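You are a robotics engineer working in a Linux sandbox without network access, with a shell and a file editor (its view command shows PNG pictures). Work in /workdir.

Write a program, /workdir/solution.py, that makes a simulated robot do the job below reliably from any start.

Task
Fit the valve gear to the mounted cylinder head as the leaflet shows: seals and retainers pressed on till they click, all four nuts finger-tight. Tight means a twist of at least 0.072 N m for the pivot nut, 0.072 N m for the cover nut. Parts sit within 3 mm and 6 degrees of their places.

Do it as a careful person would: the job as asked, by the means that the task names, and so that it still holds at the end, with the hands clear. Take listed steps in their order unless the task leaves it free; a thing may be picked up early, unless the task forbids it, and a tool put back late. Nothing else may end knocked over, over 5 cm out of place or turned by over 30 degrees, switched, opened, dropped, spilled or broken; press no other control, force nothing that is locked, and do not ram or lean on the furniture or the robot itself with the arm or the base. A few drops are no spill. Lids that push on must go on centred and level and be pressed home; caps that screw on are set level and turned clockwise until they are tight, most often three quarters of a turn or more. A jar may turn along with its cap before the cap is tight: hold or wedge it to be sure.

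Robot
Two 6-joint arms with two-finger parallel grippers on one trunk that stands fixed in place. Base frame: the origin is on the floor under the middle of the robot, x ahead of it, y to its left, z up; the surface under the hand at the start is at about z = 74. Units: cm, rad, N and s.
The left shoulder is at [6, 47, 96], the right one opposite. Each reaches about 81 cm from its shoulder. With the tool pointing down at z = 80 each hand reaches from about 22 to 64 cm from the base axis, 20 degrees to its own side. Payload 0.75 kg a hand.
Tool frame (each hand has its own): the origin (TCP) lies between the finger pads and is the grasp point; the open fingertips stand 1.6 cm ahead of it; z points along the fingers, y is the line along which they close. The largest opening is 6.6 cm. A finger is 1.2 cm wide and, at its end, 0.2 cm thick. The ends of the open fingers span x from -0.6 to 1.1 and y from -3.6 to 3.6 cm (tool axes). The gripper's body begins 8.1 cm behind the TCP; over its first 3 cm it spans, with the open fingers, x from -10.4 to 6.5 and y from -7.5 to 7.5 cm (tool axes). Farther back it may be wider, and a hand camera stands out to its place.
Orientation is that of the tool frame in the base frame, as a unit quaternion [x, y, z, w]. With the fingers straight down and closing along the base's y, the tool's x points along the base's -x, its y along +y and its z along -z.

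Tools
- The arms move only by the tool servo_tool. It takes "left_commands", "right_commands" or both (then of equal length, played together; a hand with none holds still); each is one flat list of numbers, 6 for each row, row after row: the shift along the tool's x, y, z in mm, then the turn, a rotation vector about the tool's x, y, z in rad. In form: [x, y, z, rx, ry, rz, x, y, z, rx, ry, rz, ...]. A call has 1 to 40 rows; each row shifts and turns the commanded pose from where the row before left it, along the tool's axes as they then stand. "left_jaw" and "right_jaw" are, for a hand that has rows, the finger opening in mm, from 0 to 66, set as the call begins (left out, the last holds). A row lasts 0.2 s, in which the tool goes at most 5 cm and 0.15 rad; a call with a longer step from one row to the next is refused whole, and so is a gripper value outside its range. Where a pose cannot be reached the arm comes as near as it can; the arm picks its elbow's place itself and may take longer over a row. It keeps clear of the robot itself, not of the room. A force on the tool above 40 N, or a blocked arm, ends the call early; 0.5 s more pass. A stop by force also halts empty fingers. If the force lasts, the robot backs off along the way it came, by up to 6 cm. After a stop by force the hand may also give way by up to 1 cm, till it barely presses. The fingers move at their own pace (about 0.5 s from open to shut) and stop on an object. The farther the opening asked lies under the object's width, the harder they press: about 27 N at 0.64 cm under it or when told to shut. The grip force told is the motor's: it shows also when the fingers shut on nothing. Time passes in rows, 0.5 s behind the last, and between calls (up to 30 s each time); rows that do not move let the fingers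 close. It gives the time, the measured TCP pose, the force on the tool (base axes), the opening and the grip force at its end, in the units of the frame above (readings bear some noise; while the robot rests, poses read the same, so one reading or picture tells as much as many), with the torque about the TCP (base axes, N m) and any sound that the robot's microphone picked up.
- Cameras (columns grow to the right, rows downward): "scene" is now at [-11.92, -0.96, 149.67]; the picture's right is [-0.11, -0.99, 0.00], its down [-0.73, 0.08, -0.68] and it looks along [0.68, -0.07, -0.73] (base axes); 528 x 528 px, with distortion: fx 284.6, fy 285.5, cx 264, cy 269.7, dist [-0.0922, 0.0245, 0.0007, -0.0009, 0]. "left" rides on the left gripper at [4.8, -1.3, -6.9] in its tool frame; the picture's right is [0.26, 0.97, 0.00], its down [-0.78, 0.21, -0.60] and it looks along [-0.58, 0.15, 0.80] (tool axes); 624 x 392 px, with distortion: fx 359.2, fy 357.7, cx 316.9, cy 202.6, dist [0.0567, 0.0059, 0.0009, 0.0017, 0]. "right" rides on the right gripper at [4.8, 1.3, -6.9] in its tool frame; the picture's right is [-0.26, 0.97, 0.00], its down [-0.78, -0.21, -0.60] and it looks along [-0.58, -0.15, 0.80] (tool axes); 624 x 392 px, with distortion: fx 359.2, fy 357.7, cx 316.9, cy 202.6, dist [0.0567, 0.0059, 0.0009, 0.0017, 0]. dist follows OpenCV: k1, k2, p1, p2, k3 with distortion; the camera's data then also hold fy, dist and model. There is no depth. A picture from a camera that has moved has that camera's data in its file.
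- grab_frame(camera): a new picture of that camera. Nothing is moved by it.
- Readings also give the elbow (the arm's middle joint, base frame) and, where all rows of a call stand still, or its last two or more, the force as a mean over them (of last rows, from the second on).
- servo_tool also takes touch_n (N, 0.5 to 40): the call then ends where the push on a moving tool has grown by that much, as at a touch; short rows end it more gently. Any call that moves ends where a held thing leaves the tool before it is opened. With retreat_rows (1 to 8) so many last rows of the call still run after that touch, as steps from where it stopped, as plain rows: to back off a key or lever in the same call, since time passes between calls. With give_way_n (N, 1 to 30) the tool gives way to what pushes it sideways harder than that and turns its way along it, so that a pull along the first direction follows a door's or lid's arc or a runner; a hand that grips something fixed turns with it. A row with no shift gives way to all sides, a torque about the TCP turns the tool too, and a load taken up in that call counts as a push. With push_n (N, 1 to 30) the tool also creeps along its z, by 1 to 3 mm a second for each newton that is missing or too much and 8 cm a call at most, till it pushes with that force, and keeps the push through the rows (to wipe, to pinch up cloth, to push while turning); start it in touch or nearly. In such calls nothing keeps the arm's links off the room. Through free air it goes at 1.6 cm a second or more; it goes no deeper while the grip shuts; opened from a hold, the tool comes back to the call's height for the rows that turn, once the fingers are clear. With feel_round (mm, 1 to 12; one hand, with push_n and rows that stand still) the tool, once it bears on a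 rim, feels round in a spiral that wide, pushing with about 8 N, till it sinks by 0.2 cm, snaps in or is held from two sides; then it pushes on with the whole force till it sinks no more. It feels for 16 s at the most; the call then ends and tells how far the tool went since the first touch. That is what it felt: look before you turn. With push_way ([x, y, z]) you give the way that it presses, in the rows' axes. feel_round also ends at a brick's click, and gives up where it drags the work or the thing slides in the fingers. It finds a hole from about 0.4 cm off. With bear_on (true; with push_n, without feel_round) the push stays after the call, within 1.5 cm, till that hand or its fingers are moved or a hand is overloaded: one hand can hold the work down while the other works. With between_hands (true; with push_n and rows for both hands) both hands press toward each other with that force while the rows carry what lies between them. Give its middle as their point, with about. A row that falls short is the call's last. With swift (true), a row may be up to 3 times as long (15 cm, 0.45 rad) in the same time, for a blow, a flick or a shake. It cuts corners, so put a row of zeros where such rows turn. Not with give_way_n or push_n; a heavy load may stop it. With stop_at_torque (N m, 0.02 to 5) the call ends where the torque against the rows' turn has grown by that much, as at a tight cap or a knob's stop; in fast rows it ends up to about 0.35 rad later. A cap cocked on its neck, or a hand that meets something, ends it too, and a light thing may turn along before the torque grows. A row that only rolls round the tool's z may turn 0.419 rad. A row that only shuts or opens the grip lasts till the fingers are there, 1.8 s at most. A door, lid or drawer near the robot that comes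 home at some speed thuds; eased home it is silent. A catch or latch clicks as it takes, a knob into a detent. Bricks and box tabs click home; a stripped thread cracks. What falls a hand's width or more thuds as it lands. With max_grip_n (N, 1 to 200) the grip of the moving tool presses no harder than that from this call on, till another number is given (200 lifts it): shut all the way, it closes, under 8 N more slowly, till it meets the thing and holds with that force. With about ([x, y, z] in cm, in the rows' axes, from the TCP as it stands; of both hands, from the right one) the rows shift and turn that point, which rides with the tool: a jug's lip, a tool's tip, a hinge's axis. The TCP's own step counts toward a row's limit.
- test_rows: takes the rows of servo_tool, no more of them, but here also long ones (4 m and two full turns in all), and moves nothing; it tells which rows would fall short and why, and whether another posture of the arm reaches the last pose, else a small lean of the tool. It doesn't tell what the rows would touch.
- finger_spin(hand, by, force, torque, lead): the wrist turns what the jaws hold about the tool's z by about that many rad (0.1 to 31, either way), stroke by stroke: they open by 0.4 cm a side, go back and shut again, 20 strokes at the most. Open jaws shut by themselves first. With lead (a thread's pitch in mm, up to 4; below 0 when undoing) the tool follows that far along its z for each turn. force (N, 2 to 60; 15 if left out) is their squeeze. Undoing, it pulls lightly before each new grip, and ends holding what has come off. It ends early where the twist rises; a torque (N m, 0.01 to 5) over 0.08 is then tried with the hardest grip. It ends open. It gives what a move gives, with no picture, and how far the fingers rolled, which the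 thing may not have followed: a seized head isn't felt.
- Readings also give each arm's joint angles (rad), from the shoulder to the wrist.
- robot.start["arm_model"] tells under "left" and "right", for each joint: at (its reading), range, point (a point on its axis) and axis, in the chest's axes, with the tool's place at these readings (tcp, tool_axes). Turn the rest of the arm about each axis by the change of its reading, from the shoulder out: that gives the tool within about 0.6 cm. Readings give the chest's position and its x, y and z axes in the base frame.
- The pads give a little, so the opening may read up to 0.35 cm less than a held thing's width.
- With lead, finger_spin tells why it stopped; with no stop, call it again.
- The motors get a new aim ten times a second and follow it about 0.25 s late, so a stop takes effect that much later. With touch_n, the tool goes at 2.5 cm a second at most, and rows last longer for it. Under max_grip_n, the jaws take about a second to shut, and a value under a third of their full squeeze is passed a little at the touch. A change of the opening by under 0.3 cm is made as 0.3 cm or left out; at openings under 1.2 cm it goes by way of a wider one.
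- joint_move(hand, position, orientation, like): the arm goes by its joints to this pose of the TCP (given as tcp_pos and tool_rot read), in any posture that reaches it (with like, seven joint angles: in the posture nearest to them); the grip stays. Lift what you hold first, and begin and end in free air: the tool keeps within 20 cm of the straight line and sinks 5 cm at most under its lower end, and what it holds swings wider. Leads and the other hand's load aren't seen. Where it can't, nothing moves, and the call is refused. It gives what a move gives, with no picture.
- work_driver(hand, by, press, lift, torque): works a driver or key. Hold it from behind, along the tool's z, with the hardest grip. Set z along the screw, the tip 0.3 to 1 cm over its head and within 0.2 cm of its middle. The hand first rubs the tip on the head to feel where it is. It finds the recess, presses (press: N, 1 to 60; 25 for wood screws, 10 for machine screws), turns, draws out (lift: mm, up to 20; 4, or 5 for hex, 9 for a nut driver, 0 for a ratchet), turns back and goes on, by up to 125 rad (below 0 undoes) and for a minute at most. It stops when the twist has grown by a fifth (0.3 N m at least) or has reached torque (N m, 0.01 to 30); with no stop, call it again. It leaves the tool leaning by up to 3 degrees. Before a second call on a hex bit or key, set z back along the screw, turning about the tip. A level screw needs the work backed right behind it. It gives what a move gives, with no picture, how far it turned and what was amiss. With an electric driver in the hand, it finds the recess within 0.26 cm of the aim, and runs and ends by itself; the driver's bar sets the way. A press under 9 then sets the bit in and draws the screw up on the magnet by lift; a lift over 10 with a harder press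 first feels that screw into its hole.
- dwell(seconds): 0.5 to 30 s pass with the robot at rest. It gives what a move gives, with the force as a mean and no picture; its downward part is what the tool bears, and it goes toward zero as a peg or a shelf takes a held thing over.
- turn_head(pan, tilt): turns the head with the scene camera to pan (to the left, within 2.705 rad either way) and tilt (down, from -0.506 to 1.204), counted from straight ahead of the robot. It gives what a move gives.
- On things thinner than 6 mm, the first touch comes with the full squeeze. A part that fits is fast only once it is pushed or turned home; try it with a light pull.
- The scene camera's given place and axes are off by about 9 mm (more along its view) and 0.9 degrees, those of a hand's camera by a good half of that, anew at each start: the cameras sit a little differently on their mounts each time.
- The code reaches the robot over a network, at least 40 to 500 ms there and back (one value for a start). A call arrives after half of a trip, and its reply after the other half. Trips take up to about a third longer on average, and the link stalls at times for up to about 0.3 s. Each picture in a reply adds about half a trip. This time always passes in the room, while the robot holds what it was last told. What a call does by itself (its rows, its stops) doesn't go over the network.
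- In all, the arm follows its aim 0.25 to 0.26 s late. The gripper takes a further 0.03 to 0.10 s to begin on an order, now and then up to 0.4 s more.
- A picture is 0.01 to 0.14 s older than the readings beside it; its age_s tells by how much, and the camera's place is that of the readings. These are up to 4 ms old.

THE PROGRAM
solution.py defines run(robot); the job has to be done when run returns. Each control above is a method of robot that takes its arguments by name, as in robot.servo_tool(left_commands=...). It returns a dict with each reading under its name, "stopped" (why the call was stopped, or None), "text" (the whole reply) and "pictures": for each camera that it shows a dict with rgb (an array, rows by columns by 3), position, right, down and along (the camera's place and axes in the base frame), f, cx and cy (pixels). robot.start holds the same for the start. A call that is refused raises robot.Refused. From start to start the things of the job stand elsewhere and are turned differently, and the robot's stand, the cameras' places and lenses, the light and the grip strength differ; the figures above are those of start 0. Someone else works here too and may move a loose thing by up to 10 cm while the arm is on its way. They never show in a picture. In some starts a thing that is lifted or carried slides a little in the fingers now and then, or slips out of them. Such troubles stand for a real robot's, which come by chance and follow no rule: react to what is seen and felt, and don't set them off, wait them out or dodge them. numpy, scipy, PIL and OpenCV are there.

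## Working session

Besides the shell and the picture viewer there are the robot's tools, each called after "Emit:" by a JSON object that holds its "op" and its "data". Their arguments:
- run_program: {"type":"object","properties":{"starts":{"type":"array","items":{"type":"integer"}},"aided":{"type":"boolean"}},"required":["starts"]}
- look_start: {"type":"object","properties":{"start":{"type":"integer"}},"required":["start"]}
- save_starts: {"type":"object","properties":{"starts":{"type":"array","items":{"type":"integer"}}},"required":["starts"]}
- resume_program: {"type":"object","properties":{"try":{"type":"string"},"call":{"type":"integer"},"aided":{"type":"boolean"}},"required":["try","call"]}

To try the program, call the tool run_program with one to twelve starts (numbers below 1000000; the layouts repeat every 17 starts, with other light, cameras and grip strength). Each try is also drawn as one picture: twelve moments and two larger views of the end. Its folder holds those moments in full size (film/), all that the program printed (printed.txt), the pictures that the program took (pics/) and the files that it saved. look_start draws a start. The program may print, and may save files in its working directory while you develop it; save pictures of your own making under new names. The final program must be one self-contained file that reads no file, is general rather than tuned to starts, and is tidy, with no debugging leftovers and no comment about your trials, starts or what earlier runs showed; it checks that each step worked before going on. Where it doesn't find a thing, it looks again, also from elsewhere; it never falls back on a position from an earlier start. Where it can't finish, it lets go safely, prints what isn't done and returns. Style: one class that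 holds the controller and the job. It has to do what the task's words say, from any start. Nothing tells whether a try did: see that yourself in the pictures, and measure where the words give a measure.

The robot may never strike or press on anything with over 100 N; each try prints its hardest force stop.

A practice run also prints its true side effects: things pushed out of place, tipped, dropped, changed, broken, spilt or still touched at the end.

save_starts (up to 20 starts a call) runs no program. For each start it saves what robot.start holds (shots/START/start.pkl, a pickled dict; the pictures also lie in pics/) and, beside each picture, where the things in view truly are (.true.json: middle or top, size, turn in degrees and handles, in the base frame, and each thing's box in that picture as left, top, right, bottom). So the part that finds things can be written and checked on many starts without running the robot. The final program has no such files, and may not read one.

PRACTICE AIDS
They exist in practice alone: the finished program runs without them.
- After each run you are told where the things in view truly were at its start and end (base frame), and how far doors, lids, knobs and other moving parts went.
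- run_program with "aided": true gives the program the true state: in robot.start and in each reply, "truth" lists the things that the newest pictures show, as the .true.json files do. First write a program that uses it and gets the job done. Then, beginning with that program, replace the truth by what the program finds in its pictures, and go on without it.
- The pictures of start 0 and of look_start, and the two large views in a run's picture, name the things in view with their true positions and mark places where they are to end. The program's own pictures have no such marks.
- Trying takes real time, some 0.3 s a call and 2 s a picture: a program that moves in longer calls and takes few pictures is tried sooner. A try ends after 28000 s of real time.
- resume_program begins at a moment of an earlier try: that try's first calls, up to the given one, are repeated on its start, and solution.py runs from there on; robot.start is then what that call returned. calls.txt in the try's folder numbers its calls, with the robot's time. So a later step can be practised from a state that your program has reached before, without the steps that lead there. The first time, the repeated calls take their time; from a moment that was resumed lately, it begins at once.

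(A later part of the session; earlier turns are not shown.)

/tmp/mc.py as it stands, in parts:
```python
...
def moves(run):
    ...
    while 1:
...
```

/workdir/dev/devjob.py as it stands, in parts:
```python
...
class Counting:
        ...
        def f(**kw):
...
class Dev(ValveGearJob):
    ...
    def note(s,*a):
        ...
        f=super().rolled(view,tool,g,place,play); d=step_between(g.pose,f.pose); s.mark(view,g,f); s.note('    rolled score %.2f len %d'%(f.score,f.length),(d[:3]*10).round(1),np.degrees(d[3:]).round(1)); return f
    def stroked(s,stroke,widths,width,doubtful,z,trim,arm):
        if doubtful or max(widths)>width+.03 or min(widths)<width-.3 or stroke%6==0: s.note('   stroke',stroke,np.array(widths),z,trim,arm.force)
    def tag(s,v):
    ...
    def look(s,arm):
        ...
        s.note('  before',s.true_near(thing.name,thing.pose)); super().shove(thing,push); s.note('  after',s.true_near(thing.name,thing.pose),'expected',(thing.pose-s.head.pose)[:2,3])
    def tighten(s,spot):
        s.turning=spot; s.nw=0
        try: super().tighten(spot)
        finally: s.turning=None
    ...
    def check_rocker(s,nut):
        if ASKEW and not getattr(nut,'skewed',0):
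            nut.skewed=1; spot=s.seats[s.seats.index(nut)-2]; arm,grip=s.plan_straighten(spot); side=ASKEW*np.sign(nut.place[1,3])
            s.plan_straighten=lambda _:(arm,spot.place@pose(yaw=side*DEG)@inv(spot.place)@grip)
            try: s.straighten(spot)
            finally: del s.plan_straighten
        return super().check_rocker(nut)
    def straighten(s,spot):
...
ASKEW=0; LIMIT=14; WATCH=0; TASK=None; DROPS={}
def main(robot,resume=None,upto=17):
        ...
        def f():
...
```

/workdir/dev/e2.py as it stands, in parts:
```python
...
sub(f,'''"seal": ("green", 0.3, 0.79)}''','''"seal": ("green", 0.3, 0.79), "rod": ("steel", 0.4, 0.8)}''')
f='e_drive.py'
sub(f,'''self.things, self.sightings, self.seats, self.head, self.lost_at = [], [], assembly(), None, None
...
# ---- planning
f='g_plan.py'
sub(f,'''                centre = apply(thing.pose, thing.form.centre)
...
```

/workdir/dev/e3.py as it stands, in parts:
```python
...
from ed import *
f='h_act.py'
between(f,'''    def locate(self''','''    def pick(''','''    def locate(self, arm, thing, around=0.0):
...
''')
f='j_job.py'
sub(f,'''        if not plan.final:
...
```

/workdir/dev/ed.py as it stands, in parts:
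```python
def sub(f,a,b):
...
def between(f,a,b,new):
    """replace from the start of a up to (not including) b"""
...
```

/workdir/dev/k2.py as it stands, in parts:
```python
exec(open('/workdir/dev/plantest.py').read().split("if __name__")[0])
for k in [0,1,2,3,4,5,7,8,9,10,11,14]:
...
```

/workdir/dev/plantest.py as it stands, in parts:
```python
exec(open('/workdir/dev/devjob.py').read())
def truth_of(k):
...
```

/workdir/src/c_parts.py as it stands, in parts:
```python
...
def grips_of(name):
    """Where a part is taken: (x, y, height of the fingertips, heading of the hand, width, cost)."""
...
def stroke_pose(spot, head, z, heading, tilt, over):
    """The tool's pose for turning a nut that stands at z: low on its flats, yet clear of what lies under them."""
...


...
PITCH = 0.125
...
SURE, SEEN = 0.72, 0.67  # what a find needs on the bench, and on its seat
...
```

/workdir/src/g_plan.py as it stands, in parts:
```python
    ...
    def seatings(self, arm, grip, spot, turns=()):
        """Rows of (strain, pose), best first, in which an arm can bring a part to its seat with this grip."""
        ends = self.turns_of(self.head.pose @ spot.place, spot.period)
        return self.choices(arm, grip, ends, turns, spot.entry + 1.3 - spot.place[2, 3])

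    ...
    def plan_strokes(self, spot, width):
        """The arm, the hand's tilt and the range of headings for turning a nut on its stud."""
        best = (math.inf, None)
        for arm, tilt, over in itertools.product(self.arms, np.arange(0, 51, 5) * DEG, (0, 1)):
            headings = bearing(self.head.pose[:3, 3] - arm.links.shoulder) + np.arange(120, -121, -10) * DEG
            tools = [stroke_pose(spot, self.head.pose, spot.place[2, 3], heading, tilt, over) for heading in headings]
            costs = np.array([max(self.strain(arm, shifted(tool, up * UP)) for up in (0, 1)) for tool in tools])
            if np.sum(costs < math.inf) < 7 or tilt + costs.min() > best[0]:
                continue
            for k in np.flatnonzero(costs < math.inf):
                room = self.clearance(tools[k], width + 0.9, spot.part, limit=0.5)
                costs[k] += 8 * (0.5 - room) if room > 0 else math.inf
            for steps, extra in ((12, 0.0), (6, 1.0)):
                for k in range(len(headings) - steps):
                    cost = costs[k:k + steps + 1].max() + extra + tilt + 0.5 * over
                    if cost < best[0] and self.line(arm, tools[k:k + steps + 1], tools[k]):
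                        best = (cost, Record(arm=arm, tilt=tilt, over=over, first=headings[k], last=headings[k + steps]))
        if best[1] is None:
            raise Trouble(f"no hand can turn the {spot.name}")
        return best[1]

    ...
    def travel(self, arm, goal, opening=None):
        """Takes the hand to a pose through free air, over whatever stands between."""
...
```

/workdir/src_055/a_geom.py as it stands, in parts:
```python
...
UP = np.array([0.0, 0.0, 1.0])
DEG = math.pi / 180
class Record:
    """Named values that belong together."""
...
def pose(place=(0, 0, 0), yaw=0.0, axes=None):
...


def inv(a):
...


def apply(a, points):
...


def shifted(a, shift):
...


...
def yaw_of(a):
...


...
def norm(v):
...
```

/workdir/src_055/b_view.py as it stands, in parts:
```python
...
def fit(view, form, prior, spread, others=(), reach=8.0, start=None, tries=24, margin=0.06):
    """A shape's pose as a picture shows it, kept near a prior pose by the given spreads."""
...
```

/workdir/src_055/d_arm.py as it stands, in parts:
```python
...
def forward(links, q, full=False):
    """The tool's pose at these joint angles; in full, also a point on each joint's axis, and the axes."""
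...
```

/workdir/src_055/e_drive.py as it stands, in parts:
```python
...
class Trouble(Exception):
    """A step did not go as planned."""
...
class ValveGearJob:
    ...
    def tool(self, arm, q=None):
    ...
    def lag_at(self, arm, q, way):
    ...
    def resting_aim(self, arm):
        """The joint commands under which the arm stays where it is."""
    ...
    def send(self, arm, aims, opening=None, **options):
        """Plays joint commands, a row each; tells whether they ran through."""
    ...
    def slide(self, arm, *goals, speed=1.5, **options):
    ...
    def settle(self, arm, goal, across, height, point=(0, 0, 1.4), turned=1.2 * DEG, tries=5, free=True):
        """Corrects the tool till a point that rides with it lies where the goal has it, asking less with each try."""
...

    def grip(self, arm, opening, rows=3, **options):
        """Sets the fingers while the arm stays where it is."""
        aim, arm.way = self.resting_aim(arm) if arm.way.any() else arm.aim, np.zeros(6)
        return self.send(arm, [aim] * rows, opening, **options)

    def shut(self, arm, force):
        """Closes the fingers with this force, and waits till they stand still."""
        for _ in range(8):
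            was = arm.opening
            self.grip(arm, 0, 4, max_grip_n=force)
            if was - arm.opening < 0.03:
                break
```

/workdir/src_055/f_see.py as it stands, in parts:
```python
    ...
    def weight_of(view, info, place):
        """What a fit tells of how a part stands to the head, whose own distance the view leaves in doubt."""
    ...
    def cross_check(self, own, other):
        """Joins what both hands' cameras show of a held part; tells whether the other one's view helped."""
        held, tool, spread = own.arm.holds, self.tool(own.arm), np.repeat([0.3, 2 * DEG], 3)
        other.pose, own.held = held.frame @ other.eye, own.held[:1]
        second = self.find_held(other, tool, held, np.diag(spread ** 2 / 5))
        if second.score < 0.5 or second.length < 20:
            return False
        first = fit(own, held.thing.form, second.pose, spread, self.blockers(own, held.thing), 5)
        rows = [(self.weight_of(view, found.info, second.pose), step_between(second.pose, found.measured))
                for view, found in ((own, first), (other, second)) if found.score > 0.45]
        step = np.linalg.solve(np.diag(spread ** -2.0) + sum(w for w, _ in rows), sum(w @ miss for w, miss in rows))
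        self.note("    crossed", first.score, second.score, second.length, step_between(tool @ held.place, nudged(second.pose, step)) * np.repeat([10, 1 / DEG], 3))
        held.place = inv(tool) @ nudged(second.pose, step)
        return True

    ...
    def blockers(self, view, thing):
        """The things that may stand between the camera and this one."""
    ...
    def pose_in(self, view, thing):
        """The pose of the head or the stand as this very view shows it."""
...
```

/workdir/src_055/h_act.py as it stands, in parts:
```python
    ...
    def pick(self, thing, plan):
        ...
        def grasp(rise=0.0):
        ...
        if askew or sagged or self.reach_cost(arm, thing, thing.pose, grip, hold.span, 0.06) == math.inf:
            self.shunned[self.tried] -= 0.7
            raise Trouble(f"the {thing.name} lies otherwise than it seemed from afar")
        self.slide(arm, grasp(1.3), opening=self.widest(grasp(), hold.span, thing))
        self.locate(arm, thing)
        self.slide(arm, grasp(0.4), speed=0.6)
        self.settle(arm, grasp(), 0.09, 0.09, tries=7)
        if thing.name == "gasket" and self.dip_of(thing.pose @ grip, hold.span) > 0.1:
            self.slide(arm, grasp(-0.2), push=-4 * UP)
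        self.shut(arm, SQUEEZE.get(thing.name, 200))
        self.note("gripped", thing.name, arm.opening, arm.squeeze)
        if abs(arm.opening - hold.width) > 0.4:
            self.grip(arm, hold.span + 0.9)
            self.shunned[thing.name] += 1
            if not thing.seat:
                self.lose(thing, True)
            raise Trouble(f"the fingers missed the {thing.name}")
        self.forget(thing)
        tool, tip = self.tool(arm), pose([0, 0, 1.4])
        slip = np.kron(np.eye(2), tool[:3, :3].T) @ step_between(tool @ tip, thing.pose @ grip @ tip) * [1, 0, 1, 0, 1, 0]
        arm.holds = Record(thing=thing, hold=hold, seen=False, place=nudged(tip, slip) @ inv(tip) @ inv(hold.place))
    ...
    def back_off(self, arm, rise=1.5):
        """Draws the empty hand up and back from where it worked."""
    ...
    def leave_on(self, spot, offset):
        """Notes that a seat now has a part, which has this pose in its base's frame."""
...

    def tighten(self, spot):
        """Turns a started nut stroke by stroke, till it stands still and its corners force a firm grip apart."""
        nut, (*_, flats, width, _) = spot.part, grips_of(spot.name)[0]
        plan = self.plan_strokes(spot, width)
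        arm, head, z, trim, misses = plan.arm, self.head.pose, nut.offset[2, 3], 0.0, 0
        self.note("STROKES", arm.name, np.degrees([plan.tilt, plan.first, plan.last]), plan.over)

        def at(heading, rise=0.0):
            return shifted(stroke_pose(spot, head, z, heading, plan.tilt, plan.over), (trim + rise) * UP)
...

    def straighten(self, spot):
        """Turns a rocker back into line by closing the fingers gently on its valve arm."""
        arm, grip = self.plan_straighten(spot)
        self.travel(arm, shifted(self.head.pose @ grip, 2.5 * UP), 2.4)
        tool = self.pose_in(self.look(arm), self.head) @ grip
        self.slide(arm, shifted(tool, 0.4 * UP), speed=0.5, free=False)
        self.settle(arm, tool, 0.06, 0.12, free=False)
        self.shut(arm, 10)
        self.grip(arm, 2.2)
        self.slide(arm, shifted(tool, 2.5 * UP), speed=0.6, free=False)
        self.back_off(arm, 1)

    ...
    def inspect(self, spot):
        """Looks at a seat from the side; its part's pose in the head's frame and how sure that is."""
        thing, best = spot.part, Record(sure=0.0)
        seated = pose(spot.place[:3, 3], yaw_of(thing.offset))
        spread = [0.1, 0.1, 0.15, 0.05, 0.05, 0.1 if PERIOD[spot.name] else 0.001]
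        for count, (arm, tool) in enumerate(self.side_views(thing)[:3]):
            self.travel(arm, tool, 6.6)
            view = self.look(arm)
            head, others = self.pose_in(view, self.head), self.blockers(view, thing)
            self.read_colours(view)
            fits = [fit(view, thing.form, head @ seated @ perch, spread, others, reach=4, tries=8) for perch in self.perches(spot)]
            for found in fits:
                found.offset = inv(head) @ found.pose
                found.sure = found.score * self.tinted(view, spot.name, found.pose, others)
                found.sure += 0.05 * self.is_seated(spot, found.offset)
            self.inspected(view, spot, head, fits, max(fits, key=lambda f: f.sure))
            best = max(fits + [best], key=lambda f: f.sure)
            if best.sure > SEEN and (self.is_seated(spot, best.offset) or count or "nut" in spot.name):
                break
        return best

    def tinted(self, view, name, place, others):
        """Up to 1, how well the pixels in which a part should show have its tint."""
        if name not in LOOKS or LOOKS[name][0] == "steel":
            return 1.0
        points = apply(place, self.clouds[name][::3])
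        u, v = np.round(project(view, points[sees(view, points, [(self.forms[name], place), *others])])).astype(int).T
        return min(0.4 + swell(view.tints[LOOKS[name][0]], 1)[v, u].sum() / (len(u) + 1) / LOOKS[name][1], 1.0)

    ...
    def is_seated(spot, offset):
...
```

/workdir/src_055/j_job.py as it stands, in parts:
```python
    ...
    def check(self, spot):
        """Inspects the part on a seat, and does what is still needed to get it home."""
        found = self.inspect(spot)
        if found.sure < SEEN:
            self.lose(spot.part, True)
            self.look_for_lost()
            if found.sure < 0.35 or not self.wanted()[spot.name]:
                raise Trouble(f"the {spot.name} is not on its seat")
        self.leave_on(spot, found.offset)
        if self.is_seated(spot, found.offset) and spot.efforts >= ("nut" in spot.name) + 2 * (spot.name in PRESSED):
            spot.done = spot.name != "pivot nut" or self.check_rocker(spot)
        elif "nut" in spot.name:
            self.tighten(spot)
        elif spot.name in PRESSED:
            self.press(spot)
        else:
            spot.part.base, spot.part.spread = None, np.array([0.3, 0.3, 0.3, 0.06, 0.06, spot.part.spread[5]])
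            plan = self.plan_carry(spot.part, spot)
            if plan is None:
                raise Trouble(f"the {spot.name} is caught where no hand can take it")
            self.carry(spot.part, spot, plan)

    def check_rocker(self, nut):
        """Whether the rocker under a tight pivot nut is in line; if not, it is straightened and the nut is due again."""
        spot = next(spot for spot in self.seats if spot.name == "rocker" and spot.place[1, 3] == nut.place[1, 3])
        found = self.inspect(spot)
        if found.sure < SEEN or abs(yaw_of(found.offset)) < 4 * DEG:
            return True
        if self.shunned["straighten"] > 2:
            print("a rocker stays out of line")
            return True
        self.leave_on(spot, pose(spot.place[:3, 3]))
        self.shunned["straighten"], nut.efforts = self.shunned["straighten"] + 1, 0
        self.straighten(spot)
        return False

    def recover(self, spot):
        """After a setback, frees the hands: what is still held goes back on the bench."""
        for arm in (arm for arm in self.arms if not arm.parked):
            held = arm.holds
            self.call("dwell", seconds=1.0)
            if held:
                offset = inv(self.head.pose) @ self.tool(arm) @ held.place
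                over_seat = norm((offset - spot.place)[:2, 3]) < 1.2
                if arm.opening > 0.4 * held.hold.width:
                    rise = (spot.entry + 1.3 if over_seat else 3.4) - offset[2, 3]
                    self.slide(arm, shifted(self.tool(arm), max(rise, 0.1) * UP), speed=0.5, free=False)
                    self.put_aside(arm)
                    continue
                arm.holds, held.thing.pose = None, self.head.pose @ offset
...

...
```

```bash
cd /workdir && cat > /tmp/e1.py <<'E'
exec(open('/workdir/dev/ed.py').read())
between('e_drive.py','    def grip(self, arm, opening, rows=3','    def shut(self','''    def ease_off(self, arm):
        """Takes back a command that lies well beyond what the hand touches."""
        wanted = forward(arm.links, arm.aim - self.lag_at(arm, arm.q, arm.way))
        if norm((wanted - forward(arm.links, arm.q))[:3, 3]) > 0.25:
            arm.aim, arm.way = self.resting_aim(arm), np.zeros(6)

    def grip(self, arm, opening, rows=3, **options):
        """Sets the fingers while the arm stays where it is."""
        if opening:
            self.ease_off(arm)
        return self.send(arm, [arm.aim] * rows, opening, **options)

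''')
sub('h_act.py','''            self.slide(arm, grasp(-0.2), push=-4 * UP)
''','''            self.slide(arm, grasp(-0.2), push=-4 * UP)
            self.ease_off(arm)
        elif self.tool(arm)[2, 3] > grasp(0.12)[2, 3]:
            self.slide(arm, grasp(), speed=0.2, free=False)
''')
sub('g_plan.py','spot.entry + 1.3 - spot.place[2, 3])','spot.entry + 0.8 - spot.place[2, 3])')
between('h_act.py','    def tighten(self, spot):','    def straighten(self','''    def turn_nut(self, spot, way=-1):
        """Turns a started nut by strokes till it stands still and its corners force a firm grip apart; way 1 loosens it."""
        nut, (*_, flats, width, _) = spot.part, grips_of(spot.name)[0]
        plan = self.plan_strokes(spot, width)
        arm, head, z, trim, misses = plan.arm, self.head.pose, max(nut.offset[2, 3], spot.place[2, 3]), 0.0, 0
        start, end = plan.middle - way * plan.swing / 2, plan.middle + way * plan.swing / 2
        self.note("STROKES", arm.name, np.degrees([plan.tilt, start, end]), plan.over)

        def at(heading, rise=0.0):
            return shifted(stroke_pose(spot, head, z, heading, plan.tilt, plan.over), (trim + rise) * UP)

        def swing_to(heading):
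            now = plan.middle + yaw_of(self.tool(arm) @ inv(at(plan.middle)))
            headings = np.linspace(now, heading, int(abs(heading - now) / (8 * DEG)) + 2)[1:]
            self.slide(arm, *map(at, headings), speed=4, free=False)
            return arm.opening

        first = start + way * ((way * (yaw_of(nut.pose) + flats - start) + 5 * DEG) % (60 * DEG) - 5 * DEG)
        firm, turned = way > 0, 0.0
        self.travel(arm, at(first, 1.8), width + 1.1)
        head = self.pose_in(self.look(arm), self.head)
        self.slide(arm, at(first, 0.3), speed=0.5)
        for stroke in range(90):
            self.settle(arm, at(first), 0.12, 0.17, turned=3 * DEG, tries=4, free=False)
            high = (apply(self.tool(arm), [0, 0, 1.6]) - apply(at(first), [0, 0, 1.6]))[2]
            for rows in (5, 2):
                if high > -0.28 and arm.opening > width + 0.12:
                    self.grip(arm, 0, rows, max_grip_n=24 if firm else 16)
            gripped = -0.3 < arm.opening - width < 0.22
            stops = [first + way * angle * DEG for angle in ((2, 15, 30, 45) if firm else (25,))]
            stops = [heading for heading in stops if way * (end - heading) > 0] + [end]
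            widths = [*map(swing_to, stops)] if gripped else [arm.opening]
            self.grip(arm, width + 1.0, 2)
            self.stroked(stroke, widths, width, firm, z, trim, arm, high)
            if not gripped or min(widths) < width - 0.3 or max(widths) > width + 0.28:
                step, misses = 0.1 if min(widths) > width - 0.3 else -0.1, misses + 1
                trim = np.clip(trim + step * (high * step > -0.02), -0.4, 0.3)
                if misses > 15:
                    raise Trouble(f"the fingers keep missing the {spot.name}")
            elif firm and np.max(widths - np.minimum.accumulate(widths)) > 0.07:
                spot.efforts += 1
                break
            else:
                firm, turned = way > 0 or max(widths) > width + 0.03, turned + end - first
                z = max(z + PITCH * (end - first) / (2 * math.pi), spot.place[2, 3])
                if turned > 110 * DEG:
                    break
            first = start
            swing_to(first)
        self.leave_on(spot, shifted(nut.offset, (z - nut.offset[2, 3]) * UP))
        self.slide(arm, at(end, 1.2), speed=0.6, free=False)
        self.back_off(arm, 1)

''')
sub('g_plan.py','''                        best = (cost, Record(arm=arm, tilt=tilt, over=over, first=headings[k], last=headings[k + steps]))''',
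'''                        best = (cost, Record(arm=arm, tilt=tilt, over=over, middle=headings[k + steps // 2],
                                             swing=steps * 10 * DEG))''')
sub('h_act.py','''                found.offset = inv(head) @ found.pose
''','''                found.view, found.head, found.offset = view, head, inv(head) @ found.pose
''')
sub('h_act.py','''    def tinted(self''','''    def skew_of(self, spot, found):
        """By what angle a part that is clamped on its seat is turned there, in the view in which it was found."""
        spread, others = [0.02, 0.02, 0.03, 0.005, 0.005, 0.1], self.blockers(found.view, spot.part)
        priors = [found.head @ spot.place @ pose(yaw=yaw_of(found.offset) + angle * DEG) for angle in range(-6, 7, 3)]
        fits = [fit(found.view, spot.part.form, prior, spread, others, reach=4, tries=8) for prior in priors]
        return yaw_of(inv(found.head) @ max(fits, key=lambda f: f.score).pose)

    def tinted(self''')
sub('j_job.py','''        self.leave_on(spot, found.offset)
        if self.is_seated(spot, found.offset) and spot.efforts''','''        seated = self.is_seated(spot, found.offset)
        self.leave_on(spot, pose(spot.place[:3, 3], yaw_of(found.offset)) if seated and spot.name == "rocker" else found.offset)
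        if seated and spot.efforts''')
sub('j_job.py','self.tighten(spot)','self.turn_nut(spot)')
between('j_job.py','    def check_rocker(self','    def recover(self','''    def check_rocker(self, nut):
        """Whether the rocker under a tight pivot nut is in line; if not, it is straightened and the nut is due again."""
        spot = next(spot for spot in self.seats if spot.name == "rocker" and spot.place[1, 3] == nut.place[1, 3])
        found, count = self.inspect(spot), self.shunned["straighten"]
        self.note("SKEW", found.sure >= SEEN and self.skew_of(spot, found) / DEG)
        if found.sure < SEEN or abs(self.skew_of(spot, found)) < (3.7 + 0.4 * count) * DEG:
            return True
        if count > 3:
            print("a rocker stays out of line")
            return True
        self.shunned["straighten"] += 1
        try:
            self.turn_nut(nut, 1)
        finally:
            nut.efforts = 0
        self.straighten(spot)
        return False

''')
s=open('/workdir/dev/devjob.py').read()
s=s.replace("def stroked(s,stroke,widths,width,doubtful,z,trim,arm):","def stroked(s,stroke,widths,width,doubtful,z,trim,arm,high):").replace("s.note('   stroke',stroke,np.array(widths),z,trim,arm.force)","s.note('   stroke',stroke,np.array(widths),z,trim,'high',high,arm.force)")
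s=s.replace("def tighten(s,spot):","def turn_nut(s,spot,way=-1):").replace("super().tighten(spot)","super().turn_nut(spot,way)")
s=s.replace("""            try: s.straighten(spot)
            finally: del s.plan_straighten
""","""            try: s.turn_nut(nut,1); nut.efforts=0; s.straighten(spot)
            finally: del s.plan_straighten
            return False
""")
open('/workdir/dev/devjob.py','w').write(s)
E
python3 /tmp/e1.py && grep -n "def yaw_of" -A4 src/a_geom.py && grep -n "def wrap" -A3 src/a_geom.py; grep -n "tighten\|\.first\|\.last" src/*.py dev/*.py | head; grep -h CHECKPOINT runs/055_start146/log.txt | tail -9; grep -h "crossed" runs/055_*/log.txt | awk '{print $4,$5}' | sort -k2 -n | head -30
```

```text
65:def yaw_of(a):
66-    return math.atan2(a[1, 0] - a[0, 1], a[0, 0] + a[1, 1])
67-
68-
69-def lean_of(a):
73:def wrap(angle, period=2 * math.pi):
74-    return (angle + period / 2) % period - period / 2
75-
76-
src/b_view.py:62:    rim = np.sum(to_eye * form.first, 1) * np.sum(to_eye * form.second, 1) < 0
dev/devjob.py:19:            s.j.ncall+=1; r=getattr(s.r,name)(**kw); s.j.truth=r.get('truth') or s.j.truth; s.last=r
dev/devjob.py:43:        v=super().look(arm); r=s.robot.last; s.tag(v)
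dev/exp5.py:25:                if TIGHTEN: J.tighten(nut)
dev/plantest.py:45:                if 'nut' in spot.name: p=J.plan_strokes(spot,1.35); out+=' STROKES %s t%d %s %d'%(p.arm.name[0],round(p.tilt/DEG),'AB'[p.over],round((p.first-p.last)/DEG)); worst=max(worst,p.tilt/DEG/8)
1535 #727 CHECKPOINT 12 call 727
1982 #960 CHECKPOINT t02 call 960
2116 #1036 CHECKPOINT t03 call 1036
2317 #1157 CHECKPOINT t04 call 1157
2518 #1264 CHECKPOINT 13 call 1264
2614 #1310 CHECKPOINT 14 call 1310
2682 #1339 CHECKPOINT t05 call 1339
2744 #1372 CHECKPOINT 15 call 1372
3219 #1604 CHECKPOINT 16 call 1604
0.34 0.51
0.79 0.6
0.71 0.61
0.78 0.64
0.61 0.65
0.63 0.65
0.76 0.65
0.8 0.65
0.8 0.66
0.63 0.67
0.74 0.67
0.78 0.67
0.83 0.67
0.75 0.68
0.76 0.69
0.81 0.69
0.81 0.69
0.88 0.69
0.69 0.71
0.72 0.71
0.75 0.71
0.68 0.72
0.81 0.72
0.83 0.72
0.84 0.72
0.87 0.72
0.42 0.73
0.7 0.73
0.72 0.73
0.79 0.73
```

```bash
cd /workdir && cat > /tmp/e2.py <<'E'
exec(open('/workdir/dev/ed.py').read())
sub('j_job.py','''        self.shunned["straighten"] += 1
        try:
            self.turn_nut(nut, 1)
        finally:
            nut.efforts = 0
''','''        self.shunned["straighten"], nut.efforts = count + 1, 0
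        self.turn_nut(nut, 1)
''')
sub('h_act.py','''                spot.efforts += 1
                break
''','''                spot.efforts += way < 0
                break
''')
sub('f_see.py','''        rows = [(self.weight_of(view, found.info, second.pose)''','''        if first.score < 0.45 and second.score < 0.6:
            return False
        rows = [(self.weight_of(view, found.info, second.pose)''')
s=open('/workdir/dev/plantest.py').read().replace("round((p.first-p.last)/DEG)","round(p.swing/DEG)"); open('/workdir/dev/plantest.py','w').write(s)
E
python3 /tmp/e2.py; grep -h CHECKPOINT runs/055_start135/log.txt | head -9
cat > solution.py <<'E'
import os; os.environ['OMP_NUM_THREADS']=os.environ['OPENBLAS_NUM_THREADS']='1'
exec(open('/workdir/dev/devjob.py').read())
cv2.setNumThreads(1)
def run(robot):
    global ASKEW
    if robot.start['clock']>1400: ASKEW=8; main(robot,'055_start146/ck_12.pkl',13)
    else: main(robot,'055_start135/ck_06.pkl',7)
E
```

```text
271 #69 CHECKPOINT 00 call 69
324 #99 CHECKPOINT 01 call 99
400 #135 CHECKPOINT 02 call 135
454 #163 CHECKPOINT 03 call 163
505 #190 CHECKPOINT 04 call 190
566 #228 CHECKPOINT 05 call 228
614 #256 CHECKPOINT 06 call 256
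614 #256 CHECKPOINT t01 call 256
654 #259 CHECKPOINT t02 call 259
```

Emit:
{"op": "resume_program", "data": {"try": "055_start146", "call": 727, "aided": true}}

```text
start 146: the program ran to its end; ended at 2341 s after 423 calls; force stops 3, the hardest at 42 N; side effects: none; picture: runs/058_start146/film.png
truly, at the start (base frame, cm): valve spring middle [37.7, -5.7, 75.5], turned 37.0 degrees; push rod middle [45.5, 16.0, 79.8], turned -90.0 degrees; rocker arm middle [39.2, 4.8, 74.5], turned 101.0 degrees; valve spring middle [49.0, -17.4, 75.5], turned 57.0 degrees; push rod middle [45.5, 12.0, 79.8], turned -90.0 degrees; rocker arm middle [38.1, -31.8, 74.5], turned 106.0 degrees; guide plate middle [51.2, -42.0, 74.8], turned -106.0 degrees; cork gasket middle [58.3, -27.9, 74.9], turned -91.0 degrees; rocker cover middle [64.4, 15.8, 77.5], turned -7.0 degrees; stem seal middle [41.4, -1.0, 74.4], turned -6.0 degrees; stem seal middle [51.1, 3.8, 74.4], turned -166.0 degrees; spring retainer middle [41.7, -21.1, 74.4], turned -85.0 degrees; spring retainer middle [49.9, -24.2, 74.4], turned -87.0 degrees; pivot nut middle [54.1, 13.7, 74.6], turned 7.0 degrees; pivot nut middle [50.5, -30.9, 74.6], turned -28.0 degrees; cover nut middle [41.1, 22.2, 74.5], turned -3.0 degrees
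truly, at the end (base frame, cm): valve spring middle [52.8, -5.8, 83.9], turned 145.0 degrees; push rod middle [57.9, -5.8, 81.0], turned -128.0 degrees; rocker arm middle [55.4, -5.8, 86.7], turned -91.0 degrees; push rod middle [57.9, -10.1, 81.0], turned -141.0 degrees; rocker arm middle [55.5, -10.2, 86.7], turned -91.0 degrees; guide plate middle [56.6, -8.0, 84.2], turned -90.0 degrees; cork gasket middle [58.3, -27.9, 74.9], turned -91.0 degrees; rocker cover middle [64.4, 15.8, 77.5], turned -7.0 degrees; stem seal middle [52.8, -10.2, 83.5], turned -34.0 degrees; stem seal middle [52.8, -5.8, 83.4], turned -119.0 degrees; spring retainer middle [52.8, -5.8, 85.6], turned 35.0 degrees; spring retainer middle [52.8, -10.2, 85.6], turned -87.0 degrees; pivot nut middle [55.5, -5.8, 87.7], turned 31.0 degrees; cover nut middle [41.1, 22.2, 74.5], turned -3.0 degrees; steel plate middle [42.5, 45.0, 74.9], turned -90.0 degrees; orange banded socket middle [36.3, -60.5, 75.5], turned -90.0 degrees
```

```bash
cd /workdir; grep -v "  v[0-9]" runs/058_start146/log.txt | cut -c1-190
```

```text
1535 #727 CHECKPOINT 12 call 727
1535 #727 PLAN pivot nut [ 50.15 -30.97] right t15 A c1.3 at[0. 0.] h-59>60 
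1554 #735 gripped pivot nut 1.32 28.1
1574 #744     on mm [ 0.3 -0.1] z 13.63 deg [ 0.  -0.1 -0.3] F [ 5.  2. 11.] w 1.31
1577 #745     turned mm [ 0.1 -0.1] z 13.63 deg [ -0.2   0.2 -48.1] F [-10.  -9.  -0.] w 1.31
1579 #747     pulled mm [-0.5 -0.1] z 13.74 deg [  0.1  -0.4 -48. ] F [11.  9. -2.] w 1.3 TRUE [ 0.5 -2.2 13.8] yaw 42 tilt 0
1587 #752 INSPECT v134 pivot nut score 0.90 sure 0.90 len 52 seat 0.54 other 0.90 [ 0.48 -2.2  13.61] yaw -17 tilt 0 False TRUE [ 0.5 -2.2 13.8] yaw 42 tilt 0
1587 #752 STROKES right [10.   68.69  8.69] 0
1600 #759    stroke 0 [2.57] 13.61 0.0 high -0.84 [3.  2.7 1.6]
1614 #767   !! servo_tool ['stopped in row 5 (right hand): the held thing left the tool; the commanded pose is now the measured one']
1618 #768    stroke 2 [0.] 13.59 0.0 high 0.11 [2.8  2.03 0.87]
1639 #781    stroke 4 [2.44] 13.57 -0.1 high -0.56 [9.8 5.5 6. ]
1644 #786    stroke 5 [2.43] 13.57 -0.1 high -0.76 [-3.9 -3.5 -0.3]
1649 #791    stroke 6 [2.44] 13.57 -0.1 high -0.74 [8.7 4.7 7.1]
1655 #796    stroke 7 [2.44] 13.57 -0.1 high -0.75 [10.4  5.4  6. ]
1660 #801    stroke 8 [2.44] 13.57 -0.1 high -0.6 [10.2  6.3  5.1]
1709 #826    stroke 12 [1.34 1.34] 13.51 -0.1 high -0.13 [ 5.3  3.7 -0.3]
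1778 #860    stroke 18 [1.35 1.35] 13.38 -0.1 high -0.23 [ 2.5  2.2 -0.9]
1845 #890    stroke 24 [1.35 1.35] 13.26 -0.1 high -0.13 [-6.1 -5.9 -1.8]
1866 #902    stroke 26 [2.45] 13.21 -0.1 high -0.29 [6.4 4.  0.9]
1908 #922    stroke 30 [1.35 1.35] 13.15 -0.1 high -0.17 [5.9 3.6 1.2]
1976 #953    stroke 36 [1.35 1.35] 13.05 -0.1 high -0.17 [5.5 3.2 0.1]
2043 #984    stroke 42 [1.35 1.35] 13.05 -0.1 high -0.12 [0.72 0.21 1.1 ]
2054 #989    stroke 43 [1.35 1.52] 13.05 -0.1 high -0.15 [ 8.3  5.8 -0.1]
2068 #998    stroke 44 [1.5  1.48 1.36 1.38 1.47] 13.05 -0.1 high 0.0 [9.2 6.3 0.6]
2076 #1003 INSPECT v136 pivot nut score 0.89 sure 0.94 len 43 seat 0.94 other 0.51 [ 0.41 -2.2  12.93] yaw 1 tilt 1 True TRUE [ 0.5 -2.2 13. ] yaw 61 tilt 0
2076 #1003 STROKES right [10.    8.69 68.69] 0
2092 #1013    stroke 0 [1.33 1.34 1.34 1.34] 13.05 0.0 high 0.05 [-6.6 -4.  -2.2]
2104 #1021    stroke 1 [1.33 1.33 1.33 1.33 1.33] 13.06 0.0 high -0.16 [-5.71 -3.47 -0.46]
2117 #1029    stroke 2 [1.33 1.33 1.33 1.33 1.33] 13.08 0.0 high -0.12 [4.54 3.02 5.2 ]
2121 #1031 STRAIGHTEN right 10 -98 TRUE [ 0.5 -2.2 12.1] yaw -2 tilt 0 TRUE [ 0.5 -2.2 13.1] yaw -142 tilt 0
2141 #1042 INSPECT v139 pivot nut score 0.82 sure 0.87 len 47 seat 0.87 other 0.51 [ 0.42 -2.25 13.02] yaw 36 tilt 0 True TRUE [ 0.5 -2.2 13.1] yaw -142 tilt 0
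2141 #1042 STROKES right [10.   68.69  8.69] 0
2157 #1050    stroke 0 [1.34 1.34] 13.05 0.0 high 0.19 [-5.7 -4.8 -2.7]
2178 #1060    stroke 2 [1.35 1.51] 13.05 0.0 high 0.1 [-4.08 -3.43 -0.31]
2190 #1068    stroke 3 [1.51 1.44 1.34 1.44 1.51] 13.05 0.0 high 0.06 [-1.8 -1.2 -0.9]
2197 #1072 INSPECT v141 pivot nut score 0.88 sure 0.93 len 55 seat 0.93 other 0.51 [ 0.43 -2.2  12.91] yaw 66 tilt 1 True TRUE [ 0.5 -2.2 13. ] yaw 67 tilt 0
2202 #1074 INSPECT v142 rocker score 0.75 sure 0.80 len 95 seat 0.80 other 0.75 [ 0.43 -2.21 12.1 ] yaw -2 tilt 2 True TRUE [ 0.5 -2.2 12.1] yaw -4 tilt 1
2202 #1074 SKEW -3.95
2202 #1074 STROKES right [10.    8.69 68.69] 0
2218 #1084    stroke 0 [1.33 1.33 1.33 1.33] 13.05 0.0 high 0.09 [7.6 4.4 0.7]
2231 #1092    stroke 1 [1.33 1.33 1.33 1.33 1.33] 13.06 0.0 high 0.01 [-2.26 -1.16  2.7 ]
2244 #1100    stroke 2 [1.34 1.33 1.33 1.33 1.33] 13.08 0.0 high -0.08 [2.83 1.96 2.85]
2248 #1102 STRAIGHTEN right 10 -90 TRUE [ 0.5 -2.2 12.1] yaw -5 tilt 0 TRUE [ 0.5 -2.2 13.1] yaw -142 tilt 0
2272 #1116 INSPECT v145 pivot nut score 0.72 sure 0.77 len 50 seat 0.77 other 0.52 [ 0.44 -2.25 13.03] yaw 94 tilt 1 True TRUE [ 0.5 -2.2 13.1] yaw -141 tilt 0
2272 #1116 STROKES right [10.  68.7  8.7] 0
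2288 #1124    stroke 0 [1.35 1.34] 13.05 0.0 high -0.01 [-2.43 -1.86  0.33]
2310 #1134    stroke 2 [1.35 1.53] 13.05 0.0 high -0.15 [4.47 3.36 3.07]
2323 #1142    stroke 3 [1.51 1.47 1.35 1.34 1.47] 13.05 0.0 high -0.13 [-4.45 -3.73 -0.69]
2330 #1146 INSPECT v147 pivot nut score 0.87 sure 0.92 len 44 seat 0.92 other 0.46 [ 0.41 -2.18 12.91] yaw 119 tilt 2 True TRUE [ 0.5 -2.2 13. ] yaw 58 tilt 0
2335 #1148 INSPECT v148 rocker score 0.77 sure 0.82 len 93 seat 0.82 other 0.54 [ 0.45 -2.22 12.1 ] yaw 2 tilt 2 True TRUE [ 0.5 -2.2 12.1] yaw -1 tilt 1
2335 #1148 SKEW -0.59
2335 #1148 DONE pivot nut TRUE [ 0.5 -2.2 13. ] yaw 58 tilt 0
2341 #1150 FINISHED
2341 #1150 cpu 24.55
```

```bash
cd /workdir && cat /tmp/mc.py; python3 /tmp/mc.py 058_start146 1587 1680
```

```text
import sys; sys.path.insert(0,'/workdir/dev')
exec(open('/workdir/dev/devjob.py').read())
np.set_printoptions(linewidth=200,suppress=True)
def moves(run):
    f=open('/workdir/runs/%s/moves.pkl'%run,'rb'); out=[]
    while 1:
        try: out.append(Loader(f).load())
        except EOFError: return out
if __name__=='__main__':
  run=sys.argv[1]; t0,t1=map(float,sys.argv[2:4])
  for m in moves(run):
    if t0<m['t0']<t1:
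        L=Record(**m['links']); tip=lambda q:apply(forward(L,q),[0,0,1.6]); g=tip(m['path'][-1])
        print('%.0f'%m['t0'],m['by'][:6],'from',((tip(m['q0'])-g)*10).round(0),'end',((tip(m['q1'])-g)*10).round(0),'dq',np.degrees(m['path'][-1]-m['q0'])[:3].round(1),'miss',np.degrees(m['q1']-m['path'][-1])[:3].round(1),'lead',np.degrees(m['aim']-m['path'][-1])[:3].round(1),'way',m['way'][:3].round(1))
  print(np.degrees(m['lag']).round(2))
1587 travel from [-44.  -8.  27.] end [1. 1. 0.] dq [ -7.8  26.5 -45.2] miss [ 0.1  0.6 -1.1] lead [-0.2 -0.4 -0.9] way [-1.  1. -1.]
1592 turn_n from [-1.  0. 15.] end [0. 0. 4.] dq [-0.1 -0.6  4. ] miss [-0.  -0.5  0.4] lead [-0.2 -3.1 -0. ] way [-1. -1.  1.]
1595 settle from [0. 0. 7.] end [-1. -0. -6.] dq [0.  0.3 0.7] miss [0.1 0.1 0.9] lead [ 0.1 -0.4 -0. ] way [1. 1. 1.]
1596 settle from [-1. -0. -6.] end [ 2.  2. 19.] dq [-0.1 -0.1 -0.9] miss [ 0.1 -0.2 -3. ] lead [-0.2 -3.1 -1.5] way [-1. -1. -1.]
1597 settle from [ 2.  2. 19.] end [ 1. -0. -8.] dq [-0.1  0.2  3. ] miss [-0.1  0.6  0.3] lead [-0.3 -0.2  0.3] way [-1.  1.  1.]
1600 swing_ from [ 1. -1. -9.] end [ 0. -1. -1.] dq [ 0.3 -1.6  1.6] miss [0. 0. 0.] lead [ 0.1 -3.1 -0.1] way [ 1. -1.  1.]
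1604 swing_ from [-2.  1.  2.] end [-0. -1.  1.] dq [ 1.3 -2.5  4.9] miss [-0.  -0.2  0.3] lead [ 0.1 -3.1 -0.1] way [ 1. -1.  1.]
1605 swing_ from [-1.  1.  2.] end [-0. -1.  0.] dq [ 2.1  2.  -3.8] miss [-0.1 -0.1  0.1] lead [ 0.1 -0.4 -0.9] way [ 1.  1. -1.]
1609 swing_ from [ 2. -3. -6.] end [ 0. -0. -2.] dq [-3.4  1.4 -3.4] miss [-0.   0.2  0.1] lead [-0.2 -0.4 -0.9] way [-1.  1. -1.]
1613 settle from [ 0. -0. -2.] end [-0. -0.  1.] dq [ 0.  -0.2 -0.1] miss [ 0.  -0.1 -0.1] lead [ 0.1 -3.1 -0.9] way [ 1. -1. -1.]
1618 swing_ from [-0.  2.  9.] end [-1. -0. -8.] dq [-0.1  0.6  0.5] miss [0.  0.4 0.7] lead [-0.2 -0.4 -0.1] way [-1.  1.  1.]
1619 settle from [-1. -0. -8.] end [1. 1. 6.] dq [-0.  -0.4 -0.7] miss [-0.   0.2 -1.5] lead [-0.  -3.1 -0.9] way [-0. -1. -1.]
1620 settle from [1. 1. 6.] end [-1. -1. -8.] dq [ 0.  -0.2  1.5] miss [-0.   0.3  0.8] lead [ 0.1 -3.2  1. ] way [ 1. -1.  1.]
1622 settle from [-1. -1. -8.] end [ 1.  1. 10.] dq [ 0.  -0.3 -0.8] miss [-0.  -0.3 -1.3] lead [-0.  -3.4 -0.4] way [ 0. -1. -1.]
1625 swing_ from [-1.  3.  6.] end [1. 1. 5.] dq [ 1.4 -2.6  5.8] miss [-0.1 -0.4  0.1] lead [ 0.1 -3.1 -0.1] way [ 1. -1.  1.]
1627 swing_ from [1. 3. 6.] end [ 2. -1.  4.] dq [ 2.1  2.2 -3.5] miss [-0.3 -0.  -0.7] lead [ 0.1 -0.4 -0.9] way [ 1.  1. -1.]
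1631 swing_ from [ 2. -2.  1.] end [-1.  1. -5.] dq [-3.2  1.2 -1.7] miss [0.1 0.3 0.4] lead [-0.2 -0.4 -0.9] way [-1.  1. -1.]
1634 settle from [-1.  1. -5.] end [1. 1. 3.] dq [-0.1 -0.3 -0.4] miss [-0.  -0.4  0.2] lead [-0.2 -3.1 -0.9] way [-1. -1. -1.]
1635 settle from [1. 1. 3.] end [-1.  0. -5.] dq [ 0.   0.4 -0.2] miss [ 0.   0.6 -0.1] lead [-0.  -0.1 -1. ] way [-0.  1. -1.]
1636 settle from [-1.  0. -5.] end [-1. -1. -6.] dq [-0.  -0.6  0.1] miss [-0.  0.  1.] lead [-0.2 -3.2 -0.1] way [-1. -1.  1.]
1639 swing_ from [-1. -1. -8.] end [-0.  1. -5.] dq [ 0.   0.5 -2.5] miss [ 0.   0.6 -0.2] lead [-0.  -0.4 -0.9] way [ 0.  1. -1.]
1640 settle from [-0.  1. -5.] end [-1. -1. -5.] dq [-0.  -0.6  0.2] miss [-0.   0.2  0.5] lead [-0.  -3.1 -0.1] way [-0. -1.  1.]
1641 settle from [-1. -1. -5.] end [2. 1. 9.] dq [ 0.  -0.2 -0.5] miss [-0.  -0.1 -1.3] lead [-0.  -3.3 -1.2] way [ 0. -1. -1.]
1642 settle from [2. 1. 9.] end [-1. -1. -8.] dq [0.  0.1 1.3] miss [0.  0.2 1.1] lead [ 0.1 -0.5  0.5] way [1. 1. 1.]
1644 swing_ from [-1. -1. -8.] end [0. 0. 6.] dq [ 0.1 -0.3 -0.8] miss [-0. -0. -1.] lead [ 0.1 -3.1 -0.9] way [ 1. -1. -1.]
1645 settle from [0. 0. 6.] end [-1. -0. -7.] dq [0. 0. 1.] miss [-0.   0.3  0.7] lead [ 0.1 -1.7 -0.1] way [ 1. -0.  1.]
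1646 settle from [-1. -0. -7.] end [1. 1. 9.] dq [ 0.  -0.3 -0.7] miss [-0.  -0.  -1.6] lead [ 0.1 -3.3 -1.4] way [ 1. -1. -1.]
1647 settle from [1. 1. 9.] end [-0. -0. -7.] dq [0.  0.  1.6] miss [0.  0.  1.3] lead [-0.  -1.9  0.5] way [0. 0. 1.]
1649 swing_ from [ 0.  0. -7.] end [-1.  0. -5.] dq [-0.   0.2 -1.9] miss [ 0.   0.6 -0.2] lead [-0.2 -0.4 -0.9] way [-1.  1. -1.]
1650 settle from [-1.  0. -5.] end [-1. -1. -5.] dq [-0.  -0.6  0.2] miss [-0.1  0.4  0.2] lead [-0.  -3.1 -0.1] way [-0. -1.  1.]
1651 settle from [-1. -1. -5.] end [2. 1. 4.] dq [ 0.1 -0.4 -0.2] miss [-0.  -0.  -0.5] lead [ 0.1 -3.3 -1. ] way [ 1. -1. -1.]
1652 settle from [2. 1. 4.] end [-3. -2. -8.] dq [0.  0.  0.5] miss [0.  0.1 1.2] lead [ 0.  -0.8  0.2] way [0.  0.9 1. ]
1655 swing_ from [-3. -2. -8.] end [-1. -0. -4.] dq [ 0.1  0.1 -1.7] miss [0.  0.1 0.6] lead [ 0.1 -0.4 -0.9] way [ 1.  1. -1.]
1656 settle from [-1. -0. -4.] end [-1. -0. -3.] dq [-0.  -0.1 -0.6] miss [-0.   0.1  0.4] lead [-0.  -3.1 -0.9] way [-0. -1. -1.]
1657 settle from [-1. -0. -3.] end [1. 1. 6.] dq [ 0.  -0.1 -0.4] miss [-0. -0. -1.] lead [-0.  -3.2 -1.1] way [ 0. -1. -1.]
1658 settle from [1. 1. 6.] end [-1. -1. -6.] dq [0. 0. 1.] miss [-0.   0.2  0.8] lead [-0.  -1.8  0.4] way [0. 0. 1.]
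1660 swing_ from [-1. -1. -8.] end [-0. -0. -3.] dq [ 0.   0.1 -1.6] miss [-0.   0.1  0.5] lead [ 0.1 -0.4 -0.9] way [ 1.  1. -1.]
1661 settle from [-0. -0. -3.] end [1. 0. 5.] dq [ 0.  -0.1 -0.5] miss [-0.  -0.1 -0.7] lead [-0.  -3.1 -0.9] way [ 0. -1. -1.]
1662 settle from [1. 0. 5.] end [-2. -0. -8.] dq [0.  0.1 0.7] miss [-0.   0.1  1.4] lead [ 0.1 -0.3  0.4] way [1. 1. 1.]
1663 settle from [-2. -0. -8.] end [1. 1. 7.] dq [ 0.  -0.1 -1.4] miss [ 0.1 -0.4 -0.4] lead [ 0.2 -3.1 -1.3] way [ 1. -1. -1.]
1667 swing_ from [-1.  2.  9.] end [1. 1. 8.] dq [ 1.3 -2.8  7. ] miss [-0.1 -0.7 -0.2] lead [ 0.1 -3.1 -0.1] way [ 1. -1.  1.]
1669 swing_ from [ 1.  3. 10.] end [ 2. -0.  6.] dq [ 2.1  2.4 -3.3] miss [-0.1 -0.  -1. ] lead [ 0.1 -0.4 -0.9] way [ 1.  1. -1.]
1672 swing_ from [ 3. -3. -3.] end [-1.  0. -4.] dq [-3.4  1.4 -2.8] miss [ 0.  -0.1  1.1] lead [-0.2 -0.4 -0.9] way [-1.  1. -1.]
1676 settle from [-1.  0. -4.] end [-1.  0. -5.] dq [-0.   0.1 -1.1] miss [ 0.   1.  -1.1] lead [-0.2 -0.4 -0.9] way [-1.  1. -1.]
1677 settle from [-1.  0. -5.] end [ 0. -0. -2.] dq [-0.  -1.   1.1] miss [-0.  -0.1  0.6] lead [-0.2 -3.8  0.7] way [-1. -1.  1.]
[[-0.01  0.13  0.    0.  ]
 [-0.34  0.54 -0.14  0.08]
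 [ 0.23  0.38 -0.08  0.01]
 [-0.06  0.12 -0.5   0.  ]
 [-0.18  0.18 -0.21  0.  ]
 [-0.08  0.18  0.    0.  ]]
```

```bash
cd /workdir && cat > /tmp/st.py <<'E'
import sys; sys.path.insert(0,'/tmp')
from mc import *
rows=[]
for run in sorted(glob.glob('/workdir/runs/05[58]_*')):
    M=moves(run.split('/')[-1]); k=0
    for i,m in enumerate(M):
        k=k+1 if m['by']=='settle' else 0
        if m['by']!='settle': continue
        L=Record(**m['links']); tip=lambda q:apply(forward(L,q),[0,0,1.6]); g=tip(m['path'][-1])
        a,b=(tip(m['q0'])-g)[2],(tip(m['q1'])-g)[2]
        p=M[i-1]; pa=(tip(p['q0'])-g)[2]
        rows.append((m['q1'][2],k,a,b,pa,float(abs(m['lag']-p['lag']).max()>1e-9 and not p['free'])))
R=np.array(rows)
for lo,hi in((0,.5),(.5,.6),(.6,.7),(.7,.85),(.85,1.1),(1.1,3)):
    s=(R[:,0]>=lo)&(R[:,0]<hi); big=s&(abs(R[:,2])>.25)&(R[:,1]>1); flip=big&(R[:,2]*R[:,4]<0); same=big&~flip
    f=lambda z:'n %d ratio med %.2f  rms in %.2f out %.2f'%(z.sum(),np.median(R[z,3]/R[z,2]),R[z,2].std(),R[z,3].std()) if z.any() else '-'
    print(lo,hi,'all n',s.sum(),'rms %.2f'%np.sqrt((R[s,3]**2).mean()),'| flip',f(flip),'| same',f(same))
E
OMP_NUM_THREADS=1 python3 /tmp/st.py
```

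```text
0 0.5 all n 112 rms 0.64 | flip n 24 ratio med -1.07  rms in 0.97 out 0.89 | same n 15 ratio med 0.48  rms in 0.44 out 0.47
0.5 0.6 all n 166 rms 0.34 | flip n 20 ratio med -0.65  rms in 0.61 out 0.43 | same n 38 ratio med 0.69  rms in 0.53 out 0.39
0.6 0.7 all n 204 rms 0.27 | flip n 19 ratio med -0.59  rms in 0.56 out 0.47 | same n 28 ratio med 0.43  rms in 0.36 out 0.29
0.7 0.85 all n 525 rms 0.20 | flip n 32 ratio med -0.41  rms in 0.38 out 0.25 | same n 50 ratio med 0.31  rms in 0.37 out 0.24
0.85 1.1 all n 334 rms 0.15 | flip n 12 ratio med -0.28  rms in 0.31 out 0.19 | same n 13 ratio med 0.28  rms in 0.33 out 0.17
1.1 3 all n 438 rms 0.09 | flip n 5 ratio med -0.08  rms in 0.24 out 0.11 | same -
```

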